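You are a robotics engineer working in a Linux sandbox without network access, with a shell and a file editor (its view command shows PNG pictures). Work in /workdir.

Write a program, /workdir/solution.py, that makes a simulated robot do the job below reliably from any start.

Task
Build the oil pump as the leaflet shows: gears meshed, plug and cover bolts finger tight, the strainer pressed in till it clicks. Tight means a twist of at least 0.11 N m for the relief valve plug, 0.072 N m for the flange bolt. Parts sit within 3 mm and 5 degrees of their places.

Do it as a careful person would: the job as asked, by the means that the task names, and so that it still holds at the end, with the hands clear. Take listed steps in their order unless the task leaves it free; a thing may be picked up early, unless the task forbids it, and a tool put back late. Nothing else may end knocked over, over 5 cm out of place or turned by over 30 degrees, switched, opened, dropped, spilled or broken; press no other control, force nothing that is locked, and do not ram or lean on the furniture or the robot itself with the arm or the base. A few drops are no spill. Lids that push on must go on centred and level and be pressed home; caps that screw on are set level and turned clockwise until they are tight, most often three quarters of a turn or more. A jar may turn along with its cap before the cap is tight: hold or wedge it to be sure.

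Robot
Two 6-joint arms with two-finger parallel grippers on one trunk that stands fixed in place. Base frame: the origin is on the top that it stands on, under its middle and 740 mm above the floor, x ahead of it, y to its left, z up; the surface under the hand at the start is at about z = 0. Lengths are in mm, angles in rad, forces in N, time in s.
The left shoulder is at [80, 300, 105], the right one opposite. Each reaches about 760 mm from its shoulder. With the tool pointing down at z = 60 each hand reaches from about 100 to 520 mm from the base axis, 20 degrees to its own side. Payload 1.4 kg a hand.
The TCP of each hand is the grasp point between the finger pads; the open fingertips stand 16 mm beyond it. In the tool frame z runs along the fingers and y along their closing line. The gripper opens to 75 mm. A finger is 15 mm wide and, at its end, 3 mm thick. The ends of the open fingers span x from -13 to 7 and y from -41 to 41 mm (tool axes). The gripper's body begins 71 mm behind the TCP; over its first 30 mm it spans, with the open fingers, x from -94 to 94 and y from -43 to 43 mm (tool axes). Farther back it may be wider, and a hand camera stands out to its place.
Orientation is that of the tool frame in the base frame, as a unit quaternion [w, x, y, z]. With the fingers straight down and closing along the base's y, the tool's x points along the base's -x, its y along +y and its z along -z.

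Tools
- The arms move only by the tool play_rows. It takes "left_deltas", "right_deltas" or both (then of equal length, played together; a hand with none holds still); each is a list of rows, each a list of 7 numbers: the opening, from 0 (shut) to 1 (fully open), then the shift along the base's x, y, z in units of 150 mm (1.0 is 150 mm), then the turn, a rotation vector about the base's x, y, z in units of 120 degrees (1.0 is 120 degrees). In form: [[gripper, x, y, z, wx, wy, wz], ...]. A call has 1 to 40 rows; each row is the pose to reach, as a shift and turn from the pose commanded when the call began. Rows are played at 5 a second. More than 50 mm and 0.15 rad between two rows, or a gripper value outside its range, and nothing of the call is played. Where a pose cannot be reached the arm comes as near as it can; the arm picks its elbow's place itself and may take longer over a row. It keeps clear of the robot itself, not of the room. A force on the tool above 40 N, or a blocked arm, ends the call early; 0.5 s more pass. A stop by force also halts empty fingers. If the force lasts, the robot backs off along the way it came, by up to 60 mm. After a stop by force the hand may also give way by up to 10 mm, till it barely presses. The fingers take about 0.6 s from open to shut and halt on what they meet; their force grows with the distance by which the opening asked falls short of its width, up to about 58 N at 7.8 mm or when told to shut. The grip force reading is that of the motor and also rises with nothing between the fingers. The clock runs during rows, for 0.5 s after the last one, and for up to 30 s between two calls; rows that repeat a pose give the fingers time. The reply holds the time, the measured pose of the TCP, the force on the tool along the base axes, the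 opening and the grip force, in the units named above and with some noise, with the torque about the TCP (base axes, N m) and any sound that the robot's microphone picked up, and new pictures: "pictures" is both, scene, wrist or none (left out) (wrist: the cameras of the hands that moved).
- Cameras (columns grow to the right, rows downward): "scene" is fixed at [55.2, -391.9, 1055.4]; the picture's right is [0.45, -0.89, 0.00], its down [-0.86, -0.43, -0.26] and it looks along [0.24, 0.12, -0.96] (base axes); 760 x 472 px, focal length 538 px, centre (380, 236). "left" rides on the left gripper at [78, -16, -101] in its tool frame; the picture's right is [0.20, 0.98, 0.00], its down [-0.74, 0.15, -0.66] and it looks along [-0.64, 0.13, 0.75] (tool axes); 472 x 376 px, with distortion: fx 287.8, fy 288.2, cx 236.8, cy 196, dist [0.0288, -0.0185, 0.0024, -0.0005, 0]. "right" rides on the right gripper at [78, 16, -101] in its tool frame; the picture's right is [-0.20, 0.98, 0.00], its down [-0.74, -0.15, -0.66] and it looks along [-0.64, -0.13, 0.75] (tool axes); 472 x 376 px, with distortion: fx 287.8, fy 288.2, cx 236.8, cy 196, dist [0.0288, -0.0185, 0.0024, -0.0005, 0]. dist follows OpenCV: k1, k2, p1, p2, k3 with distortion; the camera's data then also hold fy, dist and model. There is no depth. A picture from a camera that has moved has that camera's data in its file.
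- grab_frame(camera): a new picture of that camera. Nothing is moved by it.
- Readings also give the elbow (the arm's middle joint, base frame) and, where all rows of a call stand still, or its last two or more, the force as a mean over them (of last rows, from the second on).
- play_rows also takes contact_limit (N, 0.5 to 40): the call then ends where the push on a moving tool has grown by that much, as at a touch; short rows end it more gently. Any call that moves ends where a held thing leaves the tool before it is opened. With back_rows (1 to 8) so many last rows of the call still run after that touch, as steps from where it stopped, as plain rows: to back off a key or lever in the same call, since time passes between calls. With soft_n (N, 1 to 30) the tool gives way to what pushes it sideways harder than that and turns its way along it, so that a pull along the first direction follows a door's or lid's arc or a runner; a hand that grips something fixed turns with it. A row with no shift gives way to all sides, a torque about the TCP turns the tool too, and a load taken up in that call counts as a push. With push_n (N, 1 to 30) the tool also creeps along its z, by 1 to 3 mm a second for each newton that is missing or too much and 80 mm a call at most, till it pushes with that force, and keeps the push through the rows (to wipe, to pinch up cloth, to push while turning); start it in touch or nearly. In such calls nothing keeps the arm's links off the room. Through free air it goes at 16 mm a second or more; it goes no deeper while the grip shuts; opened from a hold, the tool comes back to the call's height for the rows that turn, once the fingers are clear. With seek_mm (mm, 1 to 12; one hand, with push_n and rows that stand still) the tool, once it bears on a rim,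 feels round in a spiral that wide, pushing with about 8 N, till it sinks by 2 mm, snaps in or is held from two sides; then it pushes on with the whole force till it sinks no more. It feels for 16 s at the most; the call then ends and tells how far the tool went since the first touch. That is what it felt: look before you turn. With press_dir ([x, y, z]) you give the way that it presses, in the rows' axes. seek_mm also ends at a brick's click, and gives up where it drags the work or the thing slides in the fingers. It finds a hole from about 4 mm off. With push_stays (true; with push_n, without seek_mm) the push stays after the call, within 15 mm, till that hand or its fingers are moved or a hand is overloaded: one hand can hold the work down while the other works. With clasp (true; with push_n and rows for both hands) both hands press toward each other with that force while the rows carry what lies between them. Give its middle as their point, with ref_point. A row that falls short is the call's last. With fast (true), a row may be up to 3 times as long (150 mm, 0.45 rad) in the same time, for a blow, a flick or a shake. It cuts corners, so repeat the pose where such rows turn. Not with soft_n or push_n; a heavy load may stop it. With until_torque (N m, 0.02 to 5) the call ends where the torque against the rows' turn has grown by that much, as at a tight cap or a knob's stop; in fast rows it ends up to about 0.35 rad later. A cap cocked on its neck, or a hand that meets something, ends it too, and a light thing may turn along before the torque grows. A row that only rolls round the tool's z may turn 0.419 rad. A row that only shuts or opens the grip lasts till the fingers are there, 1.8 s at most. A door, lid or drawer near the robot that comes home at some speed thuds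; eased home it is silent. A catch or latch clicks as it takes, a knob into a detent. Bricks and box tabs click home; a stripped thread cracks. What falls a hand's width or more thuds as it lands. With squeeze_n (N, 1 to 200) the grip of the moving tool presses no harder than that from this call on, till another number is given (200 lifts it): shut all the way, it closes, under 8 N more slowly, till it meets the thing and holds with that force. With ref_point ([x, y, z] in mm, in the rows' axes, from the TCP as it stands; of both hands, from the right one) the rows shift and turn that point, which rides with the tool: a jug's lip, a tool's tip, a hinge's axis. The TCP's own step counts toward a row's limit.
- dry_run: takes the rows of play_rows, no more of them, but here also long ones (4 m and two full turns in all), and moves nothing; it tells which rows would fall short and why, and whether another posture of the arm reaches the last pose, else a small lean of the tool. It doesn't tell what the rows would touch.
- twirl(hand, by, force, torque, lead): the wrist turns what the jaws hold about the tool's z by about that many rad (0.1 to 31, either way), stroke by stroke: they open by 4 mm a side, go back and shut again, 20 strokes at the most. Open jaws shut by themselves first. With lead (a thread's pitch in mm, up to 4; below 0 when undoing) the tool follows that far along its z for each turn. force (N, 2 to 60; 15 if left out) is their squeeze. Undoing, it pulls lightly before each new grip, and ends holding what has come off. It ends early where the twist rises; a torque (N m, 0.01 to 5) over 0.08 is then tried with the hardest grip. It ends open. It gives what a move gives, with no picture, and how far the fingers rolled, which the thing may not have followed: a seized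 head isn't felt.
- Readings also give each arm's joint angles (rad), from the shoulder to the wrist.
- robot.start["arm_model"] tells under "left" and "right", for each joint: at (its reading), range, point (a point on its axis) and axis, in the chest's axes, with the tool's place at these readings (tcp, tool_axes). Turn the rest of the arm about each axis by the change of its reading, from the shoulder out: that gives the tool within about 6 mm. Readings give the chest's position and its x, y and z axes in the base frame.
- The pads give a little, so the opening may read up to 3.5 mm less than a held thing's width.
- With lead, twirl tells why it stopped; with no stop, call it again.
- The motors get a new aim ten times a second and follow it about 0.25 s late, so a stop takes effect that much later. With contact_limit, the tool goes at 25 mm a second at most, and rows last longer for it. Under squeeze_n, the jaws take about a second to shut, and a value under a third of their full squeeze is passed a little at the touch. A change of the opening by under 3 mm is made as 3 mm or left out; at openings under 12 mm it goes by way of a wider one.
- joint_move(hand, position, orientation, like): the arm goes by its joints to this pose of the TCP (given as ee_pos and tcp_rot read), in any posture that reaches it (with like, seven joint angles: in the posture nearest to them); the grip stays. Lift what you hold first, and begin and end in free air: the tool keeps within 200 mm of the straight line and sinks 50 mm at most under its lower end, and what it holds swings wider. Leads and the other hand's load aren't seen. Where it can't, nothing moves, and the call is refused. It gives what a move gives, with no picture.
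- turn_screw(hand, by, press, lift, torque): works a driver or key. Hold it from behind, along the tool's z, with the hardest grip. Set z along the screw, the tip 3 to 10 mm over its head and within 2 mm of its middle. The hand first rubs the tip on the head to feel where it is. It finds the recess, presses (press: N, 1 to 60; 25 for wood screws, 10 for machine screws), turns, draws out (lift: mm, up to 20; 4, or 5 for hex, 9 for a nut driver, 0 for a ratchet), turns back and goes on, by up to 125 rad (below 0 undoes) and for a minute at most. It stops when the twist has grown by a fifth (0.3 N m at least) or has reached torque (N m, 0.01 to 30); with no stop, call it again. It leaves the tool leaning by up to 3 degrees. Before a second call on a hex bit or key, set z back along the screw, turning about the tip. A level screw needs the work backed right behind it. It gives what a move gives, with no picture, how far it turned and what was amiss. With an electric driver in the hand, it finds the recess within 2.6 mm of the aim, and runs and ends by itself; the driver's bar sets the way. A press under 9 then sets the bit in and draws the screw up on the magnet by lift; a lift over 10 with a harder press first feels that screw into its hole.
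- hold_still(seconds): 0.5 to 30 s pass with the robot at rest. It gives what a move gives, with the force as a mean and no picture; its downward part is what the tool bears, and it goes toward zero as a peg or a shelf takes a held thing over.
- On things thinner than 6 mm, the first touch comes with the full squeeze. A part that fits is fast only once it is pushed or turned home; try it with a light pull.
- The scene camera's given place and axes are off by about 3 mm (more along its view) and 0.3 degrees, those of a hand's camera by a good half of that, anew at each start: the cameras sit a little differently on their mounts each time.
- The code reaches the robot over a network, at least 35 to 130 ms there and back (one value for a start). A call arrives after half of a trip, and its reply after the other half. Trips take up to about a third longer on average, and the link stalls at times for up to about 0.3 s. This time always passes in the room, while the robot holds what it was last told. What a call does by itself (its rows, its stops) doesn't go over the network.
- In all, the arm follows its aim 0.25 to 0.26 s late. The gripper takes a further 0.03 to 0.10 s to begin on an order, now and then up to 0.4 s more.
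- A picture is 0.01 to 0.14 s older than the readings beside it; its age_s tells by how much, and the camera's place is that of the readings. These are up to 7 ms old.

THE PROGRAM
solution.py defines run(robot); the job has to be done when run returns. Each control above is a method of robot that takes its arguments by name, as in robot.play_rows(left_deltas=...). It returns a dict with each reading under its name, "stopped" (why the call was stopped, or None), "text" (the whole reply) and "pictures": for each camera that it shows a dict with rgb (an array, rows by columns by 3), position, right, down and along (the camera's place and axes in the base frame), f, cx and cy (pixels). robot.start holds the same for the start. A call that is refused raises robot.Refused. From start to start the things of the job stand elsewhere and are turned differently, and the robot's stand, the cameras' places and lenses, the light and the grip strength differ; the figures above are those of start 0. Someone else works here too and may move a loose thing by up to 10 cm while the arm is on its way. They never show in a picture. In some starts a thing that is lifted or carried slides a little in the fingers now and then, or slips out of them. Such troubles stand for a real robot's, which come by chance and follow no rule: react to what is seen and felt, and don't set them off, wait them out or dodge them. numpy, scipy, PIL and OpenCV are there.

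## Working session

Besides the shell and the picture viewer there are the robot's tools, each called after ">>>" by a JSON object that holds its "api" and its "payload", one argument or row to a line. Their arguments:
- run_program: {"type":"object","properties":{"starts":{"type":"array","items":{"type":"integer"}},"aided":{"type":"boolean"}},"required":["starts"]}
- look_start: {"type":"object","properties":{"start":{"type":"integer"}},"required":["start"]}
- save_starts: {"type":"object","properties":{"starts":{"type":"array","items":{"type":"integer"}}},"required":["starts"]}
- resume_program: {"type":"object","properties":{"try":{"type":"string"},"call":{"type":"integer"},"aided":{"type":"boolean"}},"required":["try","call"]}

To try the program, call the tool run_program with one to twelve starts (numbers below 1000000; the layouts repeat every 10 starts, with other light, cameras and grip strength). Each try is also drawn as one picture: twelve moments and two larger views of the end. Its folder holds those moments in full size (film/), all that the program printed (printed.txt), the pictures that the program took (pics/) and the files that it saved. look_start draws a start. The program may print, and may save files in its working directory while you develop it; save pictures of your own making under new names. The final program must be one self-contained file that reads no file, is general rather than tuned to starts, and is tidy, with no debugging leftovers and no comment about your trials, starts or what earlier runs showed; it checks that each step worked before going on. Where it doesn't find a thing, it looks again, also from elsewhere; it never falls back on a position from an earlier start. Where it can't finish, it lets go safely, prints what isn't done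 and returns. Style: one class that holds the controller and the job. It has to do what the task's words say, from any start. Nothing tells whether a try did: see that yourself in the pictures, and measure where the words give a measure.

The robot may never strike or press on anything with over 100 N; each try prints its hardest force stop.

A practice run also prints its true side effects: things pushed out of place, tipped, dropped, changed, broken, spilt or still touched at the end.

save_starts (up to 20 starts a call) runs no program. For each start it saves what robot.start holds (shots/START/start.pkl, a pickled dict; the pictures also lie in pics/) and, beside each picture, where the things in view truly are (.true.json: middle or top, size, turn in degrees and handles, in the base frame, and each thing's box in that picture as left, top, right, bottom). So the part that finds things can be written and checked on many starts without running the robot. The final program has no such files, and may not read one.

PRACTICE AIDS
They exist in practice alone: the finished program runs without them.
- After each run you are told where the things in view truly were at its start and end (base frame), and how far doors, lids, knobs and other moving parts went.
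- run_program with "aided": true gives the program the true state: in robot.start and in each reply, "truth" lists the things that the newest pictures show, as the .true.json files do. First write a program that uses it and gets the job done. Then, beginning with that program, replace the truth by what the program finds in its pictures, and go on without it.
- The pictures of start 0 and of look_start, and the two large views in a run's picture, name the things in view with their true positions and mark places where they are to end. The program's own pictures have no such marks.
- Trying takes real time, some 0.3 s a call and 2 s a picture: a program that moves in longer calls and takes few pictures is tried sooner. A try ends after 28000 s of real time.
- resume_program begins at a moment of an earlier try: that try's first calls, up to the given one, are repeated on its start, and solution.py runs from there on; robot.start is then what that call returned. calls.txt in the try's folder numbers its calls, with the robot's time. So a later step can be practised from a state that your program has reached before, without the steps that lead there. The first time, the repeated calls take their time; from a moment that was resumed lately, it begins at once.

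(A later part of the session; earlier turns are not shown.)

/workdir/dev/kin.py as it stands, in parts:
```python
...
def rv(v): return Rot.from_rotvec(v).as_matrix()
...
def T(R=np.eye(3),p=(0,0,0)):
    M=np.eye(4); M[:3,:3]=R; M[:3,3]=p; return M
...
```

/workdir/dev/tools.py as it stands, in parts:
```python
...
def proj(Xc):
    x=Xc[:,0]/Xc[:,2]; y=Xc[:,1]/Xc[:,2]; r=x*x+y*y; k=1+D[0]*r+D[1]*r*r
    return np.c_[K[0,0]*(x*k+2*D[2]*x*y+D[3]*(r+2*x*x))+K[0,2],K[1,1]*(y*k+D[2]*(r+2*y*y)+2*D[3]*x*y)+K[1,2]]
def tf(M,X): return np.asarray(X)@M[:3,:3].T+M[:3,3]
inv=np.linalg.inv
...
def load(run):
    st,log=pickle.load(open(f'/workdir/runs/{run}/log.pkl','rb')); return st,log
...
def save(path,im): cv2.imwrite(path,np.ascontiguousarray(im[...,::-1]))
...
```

View /workdir/v/a.png

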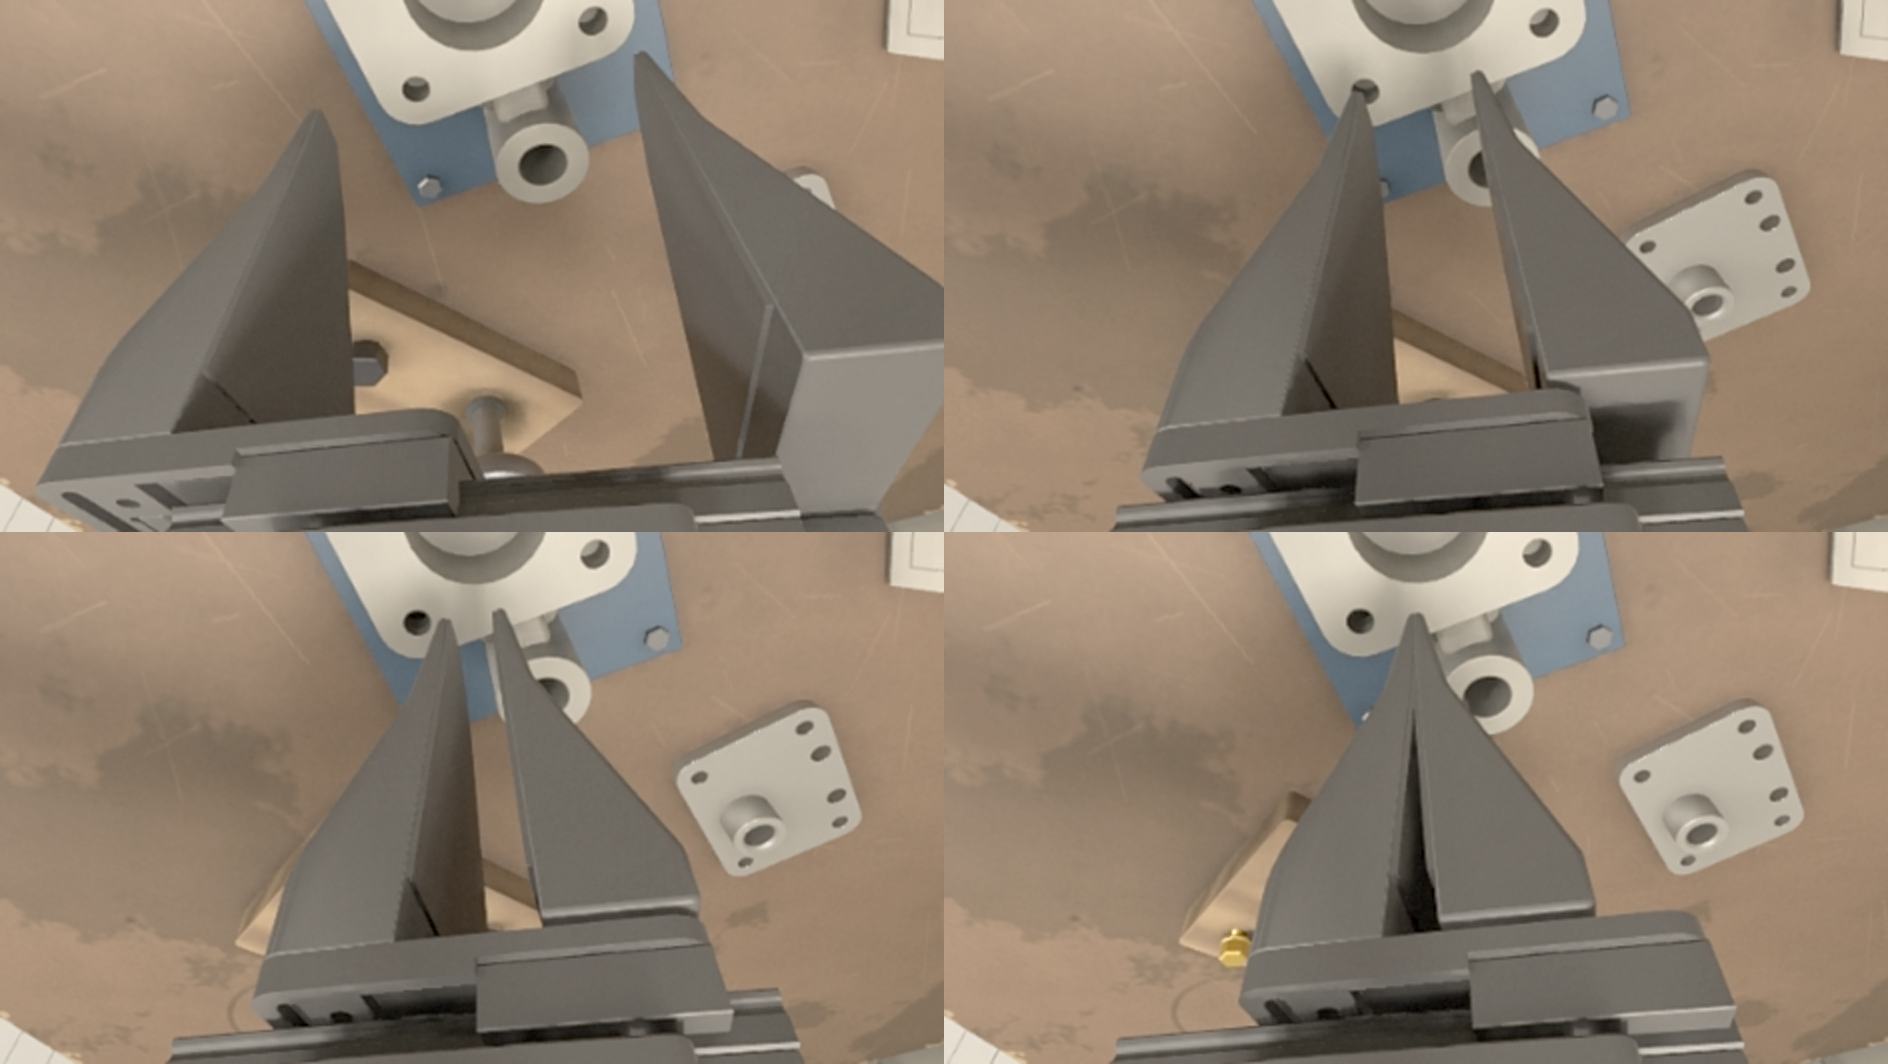

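```bash
cd /workdir/dev; cat >> tools.py <<'EOF'
_U,_,_V=np.linalg.svd(np.array([[-0.2028,0.9792,0],[-0.7389,-0.153,-0.6562],[-0.6425,-0.133,0.7546]]).T)
XCAM=T(_U@_V,[78,16.4,-101.5])
EOF
cat > fing0.py <<'EOF'
from tools import *
np.set_printoptions(suppress=True,linewidth=200,precision=1)
ims=[]
for run in ('004_start0','004_start20'):
    st,log=load(run); L={l[1]:l[3] for l in log}
    rows=[]
    for t in ('f1.0','f0.8','f0.55','f0.35','f0.2','f0.0'):
        im=L[t]['pictures']['right']['rgb'].astype(np.float32); w=L[t]['right_gripper_width']
        # rectify onto tool plane x=0: columns y, rows z
        ys=np.arange(-62,62,.2); zs=np.arange(24,-40,-.2); Y,Z=np.meshgrid(ys,zs)
        uv=proj(tf(inv(XCAM),np.c_[0*Y.ravel(),Y.ravel(),Z.ravel()])).astype(np.float32).reshape(*Y.shape,2)
        r=cv2.remap(im,uv[...,0],uv[...,1],cv2.INTER_CUBIC); r=(255*(np.clip(r,0,255)/255.)**.55).astype(np.uint8)
        for y in (-w/2,w/2): r[::4,int(round((y+62)/.2))]=(255,0,0)
        for z in (16,0,-16): r[int(round((24-z)/.2)),::4]=(0,255,0)
        rows.append(r)
    ims.append(np.vstack([np.hstack(rows[:3]),np.hstack(rows[3:])]))
save('../v/a.png',np.vstack(ims))
EOF
python3 fing0.py
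```

```text
(no output)
```

View /workdir/v/a.png

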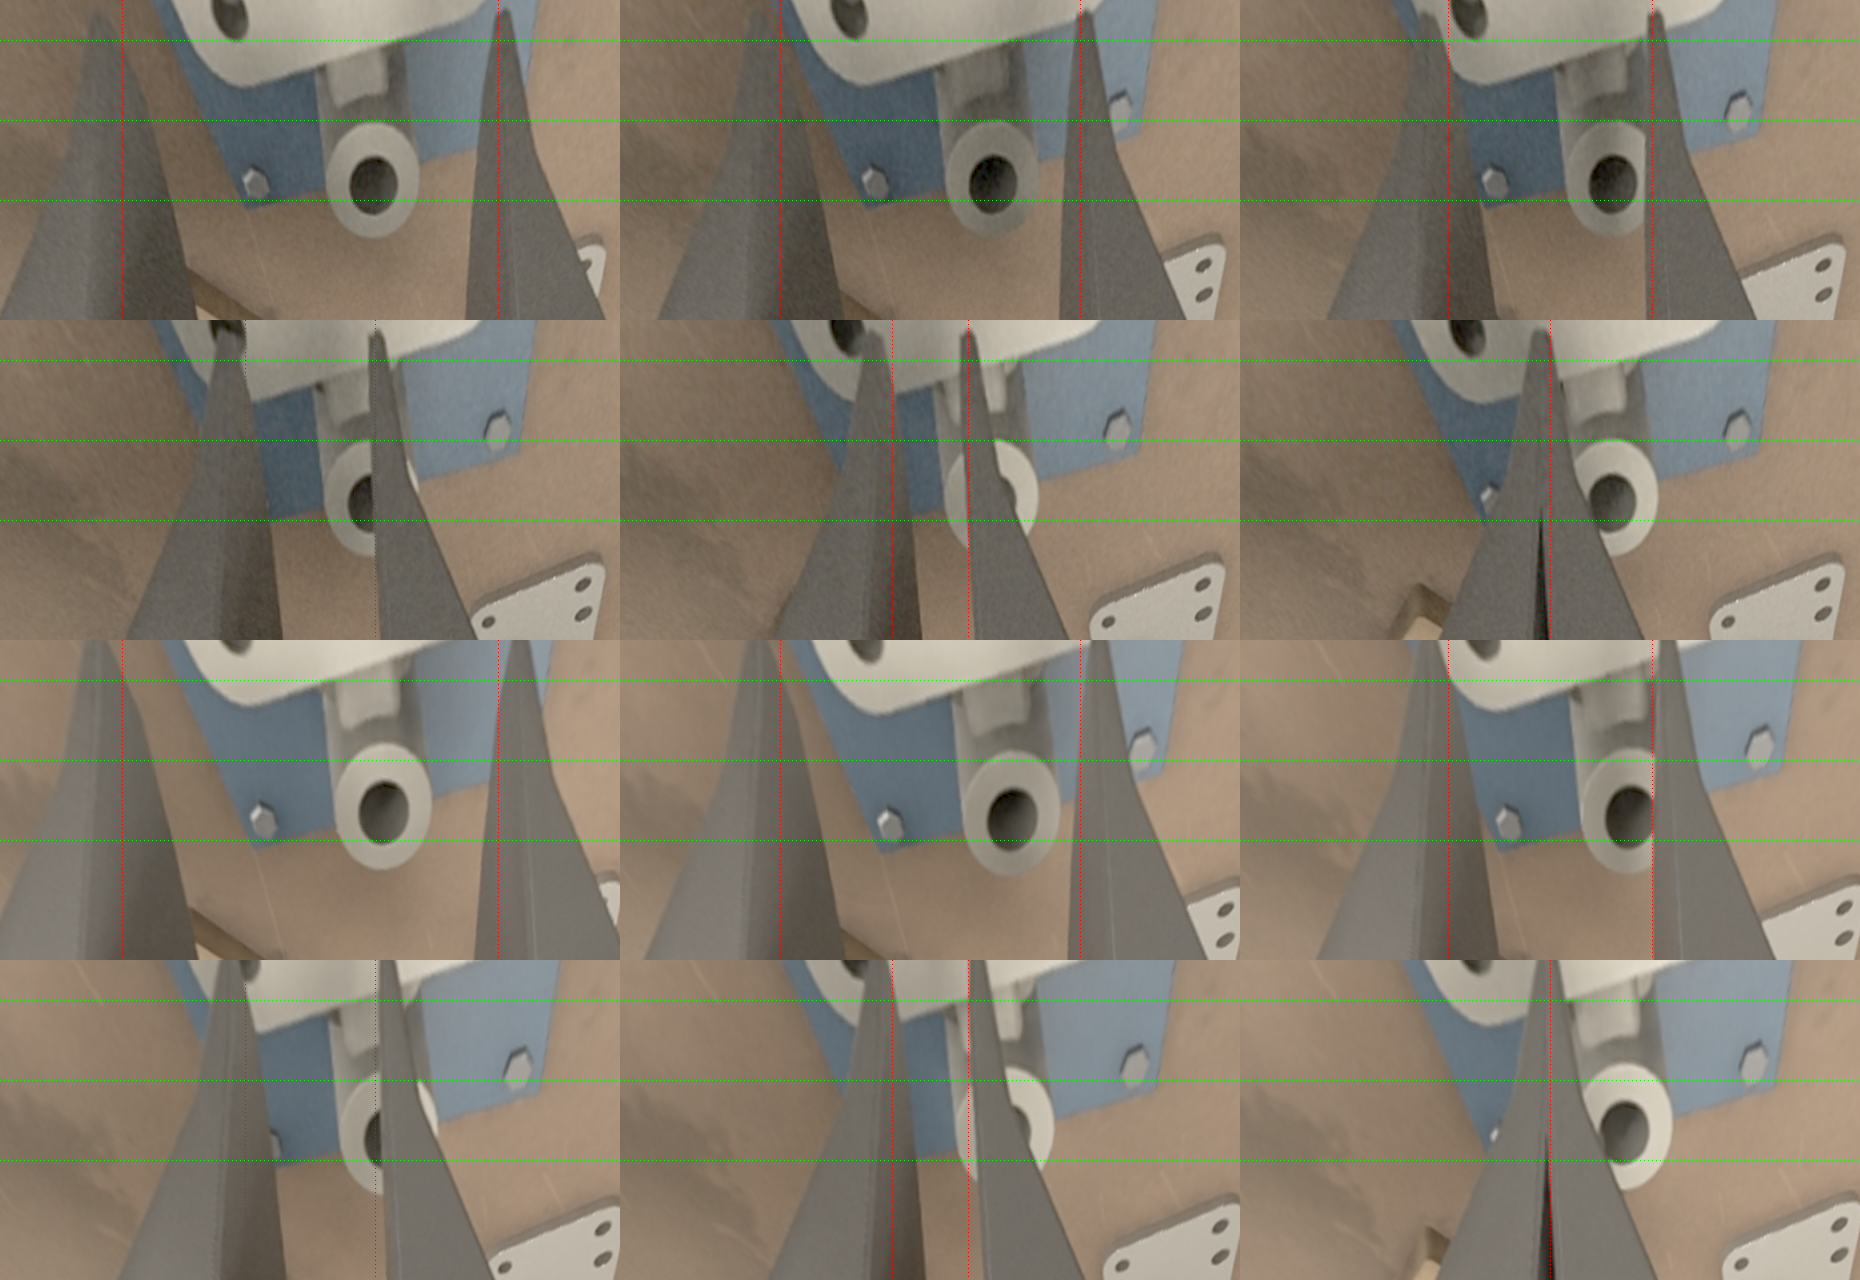

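```bash
cd /workdir/dev; cat > fing1.py <<'EOF'
from tools import *
from scipy.optimize import least_squares
np.set_printoptions(suppress=True,linewidth=200,precision=1)
# triangulate finger contours along epipolar planes
for run,mount in (('004_start0',[0.21,0.55,-5.7]),('004_start20',[0.01,1.74,-1.04])):
    st,log=load(run); L={l[1]:l[3] for l in log}; C=XCAM@T(p=mount); c=C[:3,3]; print(run,c)
    tags=('f1.0','f0.8','f0.55','f0.35','f0.2','f0.12','f0.0'); W=np.array([L[t]['right_gripper_width'] for t in tags])
    ys=np.arange(-70,70,.1)
    for z in (26,25,24,23,22,21,20,18,16,12,8,4,0,-4,-8,-12,-20,-30):
        P=[]
        for t in tags:
            im=np.log(L[t]['pictures']['right']['rgb'].astype(np.float32)+8)
            uv=proj(tf(inv(C),np.c_[0*ys,ys,z+0*ys])); p=np.stack([map_coordinates(im[...,k],uv.T[::-1],order=3,prefilter=False) for k in range(3)],1)
            g=np.zeros(len(ys)); g[3:-3]=np.linalg.norm(p[6:]-p[:-6],axis=1); P.append(np.minimum(g,.25))
        out=[]
        for sg in(-1,1):
            ks=np.arange(.8,1.4,.004); y0=np.arange(-6,18,.1)
            S=0
            for w,g in zip(W,P): S=S+np.interp(c[1]+ks[:,None]*(sg*(w/2+y0[None])-c[1]),ys,g)
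            from scipy.ndimage import maximum_filter
            i,j=np.nonzero((S==maximum_filter(S,(25,15)))&(S>.55*S.max())&(S>.3)); o=np.argsort(-S[i,j])[:3]
            out.append(sorted([(round(float(y0[b]),1),round(float(c[0]-c[0]/ks[a]),1),round(float(c[2]+(z-c[2])/ks[a]),1)) for a,b in zip(i[o],j[o])]))
        print(z,'(y,x,z) L',out[0],'R',out[1])
EOF
python3 fing1.py
```

```text
004_start0 [  81.2   17.3 -106.2]
26 (y,x,z) L [(10.5, -4.1, 32.7), (15.6, 0.3, 25.5), (17.6, -7.1, 37.5)] R [(-5.8, 23.0, -11.5), (2.0, 21.5, -9.0), (14.6, 9.0, 11.4)]
25 (y,x,z) L [(8.5, 0.3, 24.5), (10.7, -5.2, 33.4), (16.9, -6.7, 35.8)] R [(-5.9, 22.4, -11.1), (1.6, 22.2, -10.8), (12.4, 13.1, 3.9)]
24 (y,x,z) L [(8.4, 0.0, 24.0), (10.3, -3.4, 29.4), (13.9, -11.9, 43.1)] R [(-6.0, 19.5, -7.3), (0.8, 21.0, -9.6), (11.2, 16.6, -2.5)]
23 (y,x,z) L [(8.9, -2.0, 26.2), (10.3, -4.1, 29.5), (14.8, -14.1, 45.4)] R [(0.1, -10.2, 39.3), (0.9, 6.6, 12.6), (2.0, 6.6, 12.6)]
22 (y,x,z) L [(1.7, 5.7, 12.9), (8.2, -18.8, 51.7), (9.2, -20.3, 54.0)] R [(0.8, 5.7, 12.9), (0.9, 5.2, 13.8), (0.9, 5.5, 13.4)]
21 (y,x,z) L [(-0.6, 18.2, -7.4), (-0.3, 6.6, 10.7), (8.2, -18.8, 50.4)] R [(2.1, 6.8, 10.3), (2.2, 6.6, 10.7), (2.2, 6.8, 10.3)]
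20 (y,x,z) L [(-0.3, 6.0, 10.7), (2.3, 0.0, 20.0), (8.5, -20.3, 51.5)] R [(2.3, 6.8, 9.4), (2.4, 6.6, 9.8), (2.4, 6.8, 9.4)]
18 (y,x,z) L [(-3.5, 15.7, -6.0), (-0.3, 4.3, 11.4), (7.4, -20.3, 49.0)] R [(2.6, 6.8, 7.5), (2.7, 6.8, 7.5), (2.8, 6.8, 7.5)]
16 (y,x,z) L [(-1.0, 6.3, 6.5), (-0.1, 3.1, 11.3), (2.5, 9.5, 1.8)] R [(3.0, 6.6, 6.1), (3.1, 7.7, 4.5), (3.2, 7.4, 4.9)]
12 (y,x,z) L [(-0.4, 19.7, -16.6), (0.4, -0.3, 12.5), (2.1, 12.4, -6.0)] R [(-0.8, 1.9, 9.2), (0.6, 21.5, -19.3), (4.3, 7.4, 1.3)]
8 (y,x,z) L [(-0.0, -2.7, 11.8), (2.2, -9.4, 21.3), (3.6, -15.0, 29.1)] R [(4.9, 5.2, 0.7), (4.9, 5.7, -0.1), (5.0, 5.7, -0.1)]
4 (y,x,z) L [(-5.9, -15.9, 25.6), (-0.1, -4.8, 10.5), (1.1, 19.5, -22.5)] R [(-1.3, -0.7, 4.9), (1.6, 17.8, -20.1), (5.4, 6.3, -4.5)]
0 (y,x,z) L [(-5.9, -19.3, 25.2), (-0.0, -6.7, 8.7), (7.2, 5.7, -7.5)] R [(1.7, 18.0, -23.5), (6.1, 5.5, -7.1), (7.2, 21.0, -27.4)]
-4 (y,x,z) L [(-5.7, -20.3, 21.5), (-4.7, -10.7, 9.4), (0.6, -9.8, 8.4)] R [(-1.0, -4.5, 1.6), (6.5, 8.2, -14.3), (6.5, 8.4, -14.6)]
-8 (y,x,z) L [(-5.9, 4.6, -13.6), (-3.8, -17.8, 13.5), (0.5, -11.5, 5.9)] R [(-0.9, -6.7, 0.1), (7.4, 8.4, -18.2), (9.0, 1.6, -9.9)]
-12 (y,x,z) L [(-4.3, -20.3, 11.5), (-0.6, -11.1, 0.8), (0.3, -13.2, 3.3)] R [(-6.0, 21.0, -36.3), (-0.9, -7.8, -2.9), (9.6, 5.7, -18.7)]
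-20 (y,x,z) L [(-3.8, -1.3, -18.6), (-0.2, -15.9, -3.1), (1.5, -20.3, 1.5)] R [(-2.4, -4.1, -15.7), (-0.4, -14.1, -5.0), (11.8, 8.7, -29.2)]
-30 (y,x,z) L [(-0.9, -18.8, -12.4), (3.5, -9.0, -21.5), (16.7, 6.0, -35.6)] R [(0.1, -20.3, -11.0), (15.0, 12.2, -41.4), (15.9, 6.3, -35.9)]
004_start20 [  77.4   16.3 -103.4]
26 (y,x,z) L [(2.8, -13.4, 48.5), (6.1, -18.9, 57.6), (9.4, 5.7, 16.4)] R [(-5.3, 17.1, -2.6), (7.0, 10.2, 8.9), (10.2, 2.4, 22.0)]
25 (y,x,z) L [(3.8, -16.1, 51.7), (8.7, -7.5, 37.4), (10.4, 3.3, 19.6)] R [(4.8, 15.0, 0.1), (5.9, 12.2, 4.7), (12.0, 19.5, -7.3)]
24 (y,x,z) L [(-0.2, 9.3, 8.7), (2.4, -14.7, 48.3), (7.6, -4.9, 32.1)] R [(1.9, 6.8, 12.8), (3.1, 6.8, 12.8), (4.0, 16.4, -2.9)]
23 (y,x,z) L [(-3.0, 13.1, 1.6), (0.4, 6.0, 13.2), (4.6, -0.9, 24.5)] R [(2.0, 6.0, 13.2), (2.1, 5.7, 13.6), (2.1, 6.0, 13.2)]
22 (y,x,z) L [(-3.3, 13.3, 0.4), (-1.0, 5.7, 12.7), (1.3, 2.1, 18.6)] R [(3.1, 6.3, 11.9), (3.2, 6.5, 11.4), (3.2, 7.0, 10.6)]
21 (y,x,z) L [(-1.2, 5.5, 12.2), (0.3, 3.3, 15.8), (1.4, 7.5, 8.9)] R [(3.4, 6.3, 10.9), (3.4, 6.5, 10.5), (3.5, 7.0, 9.7)]
20 (y,x,z) L [(-1.2, 4.9, 12.1), (0.3, 2.7, 15.7), (1.5, 7.8, 7.6)] R [(3.6, 6.3, 10.0), (3.6, 6.8, 9.2), (3.7, 6.8, 9.2)]
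18 (y,x,z) L [(-0.6, 2.7, 13.8), (1.9, 7.3, 6.6), (3.7, 5.2, 9.8)] R [(3.9, 6.5, 7.8), (3.9, 6.8, 7.4), (4.0, 7.0, 7.0)]
16 (y,x,z) L [(-2.2, 21.6, -17.4), (-1.2, 2.4, 12.3), (2.2, 7.5, 4.4)] R [(4.4, 7.3, 4.7), (4.4, 7.5, 4.4), (4.5, 7.8, 4.0)]
12 (y,x,z) L [(-1.3, 0.0, 12.0), (-0.0, -2.2, 15.3), (2.8, 7.5, 0.7)] R [(5.2, 5.2, 4.2), (5.4, 4.7, 5.1), (5.4, 4.9, 4.7)]
8 (y,x,z) L [(-0.5, -4.2, 14.1), (-0.3, 20.1, -21.0), (3.5, 7.5, -2.9)] R [(-1.0, 4.7, 1.3), (0.1, 0.0, 8.0), (6.4, 6.0, -0.6)]
4 (y,x,z) L [(-4.3, 0.0, 4.0), (-0.3, -6.7, 13.3), (4.1, 7.5, -6.5)] R [(0.1, -1.9, 6.6), (5.9, 8.8, -8.2), (6.8, 4.7, -2.5)]
0 (y,x,z) L [(-5.2, 0.0, -0.0), (-0.6, -7.8, 10.5), (5.0, 7.3, -9.7)] R [(0.2, -4.2, 5.7), (7.6, 4.1, -5.5), (10.7, -2.9, 3.9)]
-4 (y,x,z) L [(-0.7, -9.4, 8.0), (-0.3, 6.8, -12.7)] R [(8.0, 5.2, -10.7), (8.1, 4.9, -10.3), (8.1, 5.2, -10.7)]
-8 (y,x,z) L [(-1.0, -10.6, 5.0), (0.5, 6.0, -15.4)] R [(0.1, -7.8, 1.7), (9.8, 3.0, -11.7), (11.0, 1.2, -9.5)]
-12 (y,x,z) L [(-0.4, -14.3, 4.9), (0.5, 6.3, -19.4)] R [(-2.1, 0.3, -12.4), (-0.0, -8.2, -2.3), (10.2, 6.0, -19.1)]
-20 (y,x,z) L [(-1.6, -15.2, -3.6), (0.1, -19.3, 0.9), (1.1, 6.0, -26.5)] R [(13.1, 7.0, -27.6), (13.1, 7.3, -27.9), (13.1, 7.5, -28.1)]
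-30 (y,x,z) L [(-1.6, -19.3, -11.6), (1.7, 6.0, -35.7), (16.0, 6.5, -36.2)] R [(0.8, -19.3, -11.6), (17.0, 7.3, -36.9), (17.9, 4.9, -34.7)]
```

```bash
cd /workdir/dev
python3 -c "
from tools import *
import json
np.set_printoptions(suppress=True,linewidth=200,precision=2)
def ch(px):
    m=np.median(px.reshape(-1,3),0)+1.; return np.array([np.log(m[0]/m[1]),np.log(m[2]/m[1]),m[1]])
for i in list(range(10))+list(range(11,20)):
    im=pickle.load(open(f'../shots/{i}/start.pkl','rb'))['pictures']['right']['rgb']
    f=ch(im[225:265,365:400]); up=im[:130].astype(float)+1; a=np.log(up[...,0]/up[...,1]); b=np.log(up[...,2]/up[...,1])
    H,xe,ye=np.histogram2d(a.ravel(),b.ravel(),bins=50,range=[[-.5,1],[-1.2,.5]]); k=np.unravel_index(H.argmax(),H.shape)
    print(i,'finger',f,'mode-finger',np.array([xe[k[0]],ye[k[1]]])+.016-f[:2],'noise',np.std(np.diff(im[225:265,365:400,1].astype(float),axis=1)).round(1),'mean',im.mean().round())
acc={}
for i in range(10):
    th={}
    for c in ('scene','right','left'):
        for t in json.load(open(f'../shots/{i}/pics/000_{c}.true.json'))['things']: th[(t['name'],tuple(t['centre']))]=t
    for b in th.values():
        if 'block' in b['name']:
            acc.setdefault(b['name']+str(b['size']),[]).append([0,0])
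            for t in th.values():
                p=rv([0,0,-np.radians(b['yaw'])])@(np.array(t['centre'])-b['centre'])
                if abs(p[0])<85 and abs(p[1])<60 and t is not b: acc.setdefault(t['name']+str(round(p[0]/25)),[]).append(p[:2])
for k,v in acc.items(): print(k,len(v),np.mean(v,0),np.std(v,0))
"; cd ..; python3 -c "
from PIL import Image
W=Image.new('RGB',(1500,600))
for j,(i,b) in enumerate([(12,(350,10,520,214)),(15,(500,90,670,294)),(3,(500,110,670,314))]):
    W.paste(Image.open(f'shots/{i}/pics/000_scene.png').crop(b).resize((500,600),Image.LANCZOS).point(lambda v:255*(v/255)**.6),(500*j,0))
W.save('v/a.png')"
```

```text
0 finger [ 0.09 -0.12 44.  ] mode-finger [ 0.15 -0.15] noise 2.3 mean 71.0
1 finger [ 0.09 -0.1  53.  ] mode-finger [ 0.18 -0.17] noise 1.7 mean 71.0
2 finger [ 0.09 -0.03 31.  ] mode-finger [ 0.11 -0.17] noise 1.8 mean 61.0
3 finger [ 0.07 -0.15 43.  ] mode-finger [ 0.05 -0.05] noise 2.7 mean 61.0
4 finger [ 0.16 -0.16 47.  ] mode-finger [ 0.14 -0.14] noise 2.9 mean 84.0
5 finger [ 0.12 -0.15 64.  ] mode-finger [ 0.06 -0.08] noise 4.1 mean 85.0
6 finger [ 0.19 -0.16 34.  ] mode-finger [ 0.14 -0.14] noise 2.9 mean 58.0
7 finger [ 0.15 -0.15 37.  ] mode-finger [ 0.15 -0.15] noise 1.8 mean 60.0
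8 finger [ 0.06 -0.04 52.  ] mode-finger [ 0.18 -0.16] noise 3.7 mean 81.0
9 finger [ 0.09 -0.16 33.  ] mode-finger [ 0.15 -0.17] noise 3.6 mean 51.0
11 finger [ 0.03  0.03 38.  ] mode-finger [ 0.18 -0.19] noise 1.7 mean 61.0
12 finger [ 0.08 -0.09 47.  ] mode-finger [ 0.18 -0.14] noise 4.2 mean 75.0
13 finger [ 0.08 -0.11 37.  ] mode-finger [ 0.04 -0.08] noise 2.7 mean 52.0
14 finger [ 0.  0. 53.] mode-finger [ 0.15 -0.16] noise 4.4 mean 75.0
15 finger [ 0.02 -0.05 41.  ] mode-finger [ 0.18 -0.15] noise 4.1 mean 65.0
16 finger [ 0.09 -0.04 51.  ] mode-finger [ 0.14 -0.16] noise 2.5 mean 69.0
17 finger [ 0.11 -0.1  44.  ] mode-finger [ 0.16 -0.17] noise 1.6 mean 67.0
18 finger [ 0.02 -0.05 59.  ] mode-finger [ 0.04 -0.08] noise 3.4 mean 69.0
19 finger [ 0.05 -0.05 40.  ] mode-finger [ 0.19 -0.18] noise 2.3 mean 66.0
bolt block[170.0, 116.0, 22.0] 7 [0. 0.] [0. 0.]
relief valve plug-2 7 [-49.75  25.18] [0.4  0.61]
oil strainer1 7 [35.08 22.08] [0.4  0.41]
flange bolt-2 7 [-59.97 -33.06] [0.39 0.42]
flange bolt-1 7 [-19.97 -32.94] [0.47 0.58]
flange bolt1 7 [ 19.98 -33.  ] [0.43 0.36]
flange bolt2 7 [ 59.92 -32.94] [0.5  0.43]
wide parts block[170.0, 116.0, 22.0] 5 [0. 0.] [0. 0.]
idler spindle0 5 [ 4.97 27.67] [0.28 0.33]
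drive gear-2 5 [-50.23  28.05] [0.32 0.27]
relief plunger2 5 [54.76 28.02] [0.17 0.22]
relief spring2 4 [ 54.5  -30.14] [0.46 0.4 ]
dowel-2 4 [-50.24 -30.5 ] [0.16 0.07]
dowel0 5 [ -0.22 -30.13] [0.45 0.44]
```

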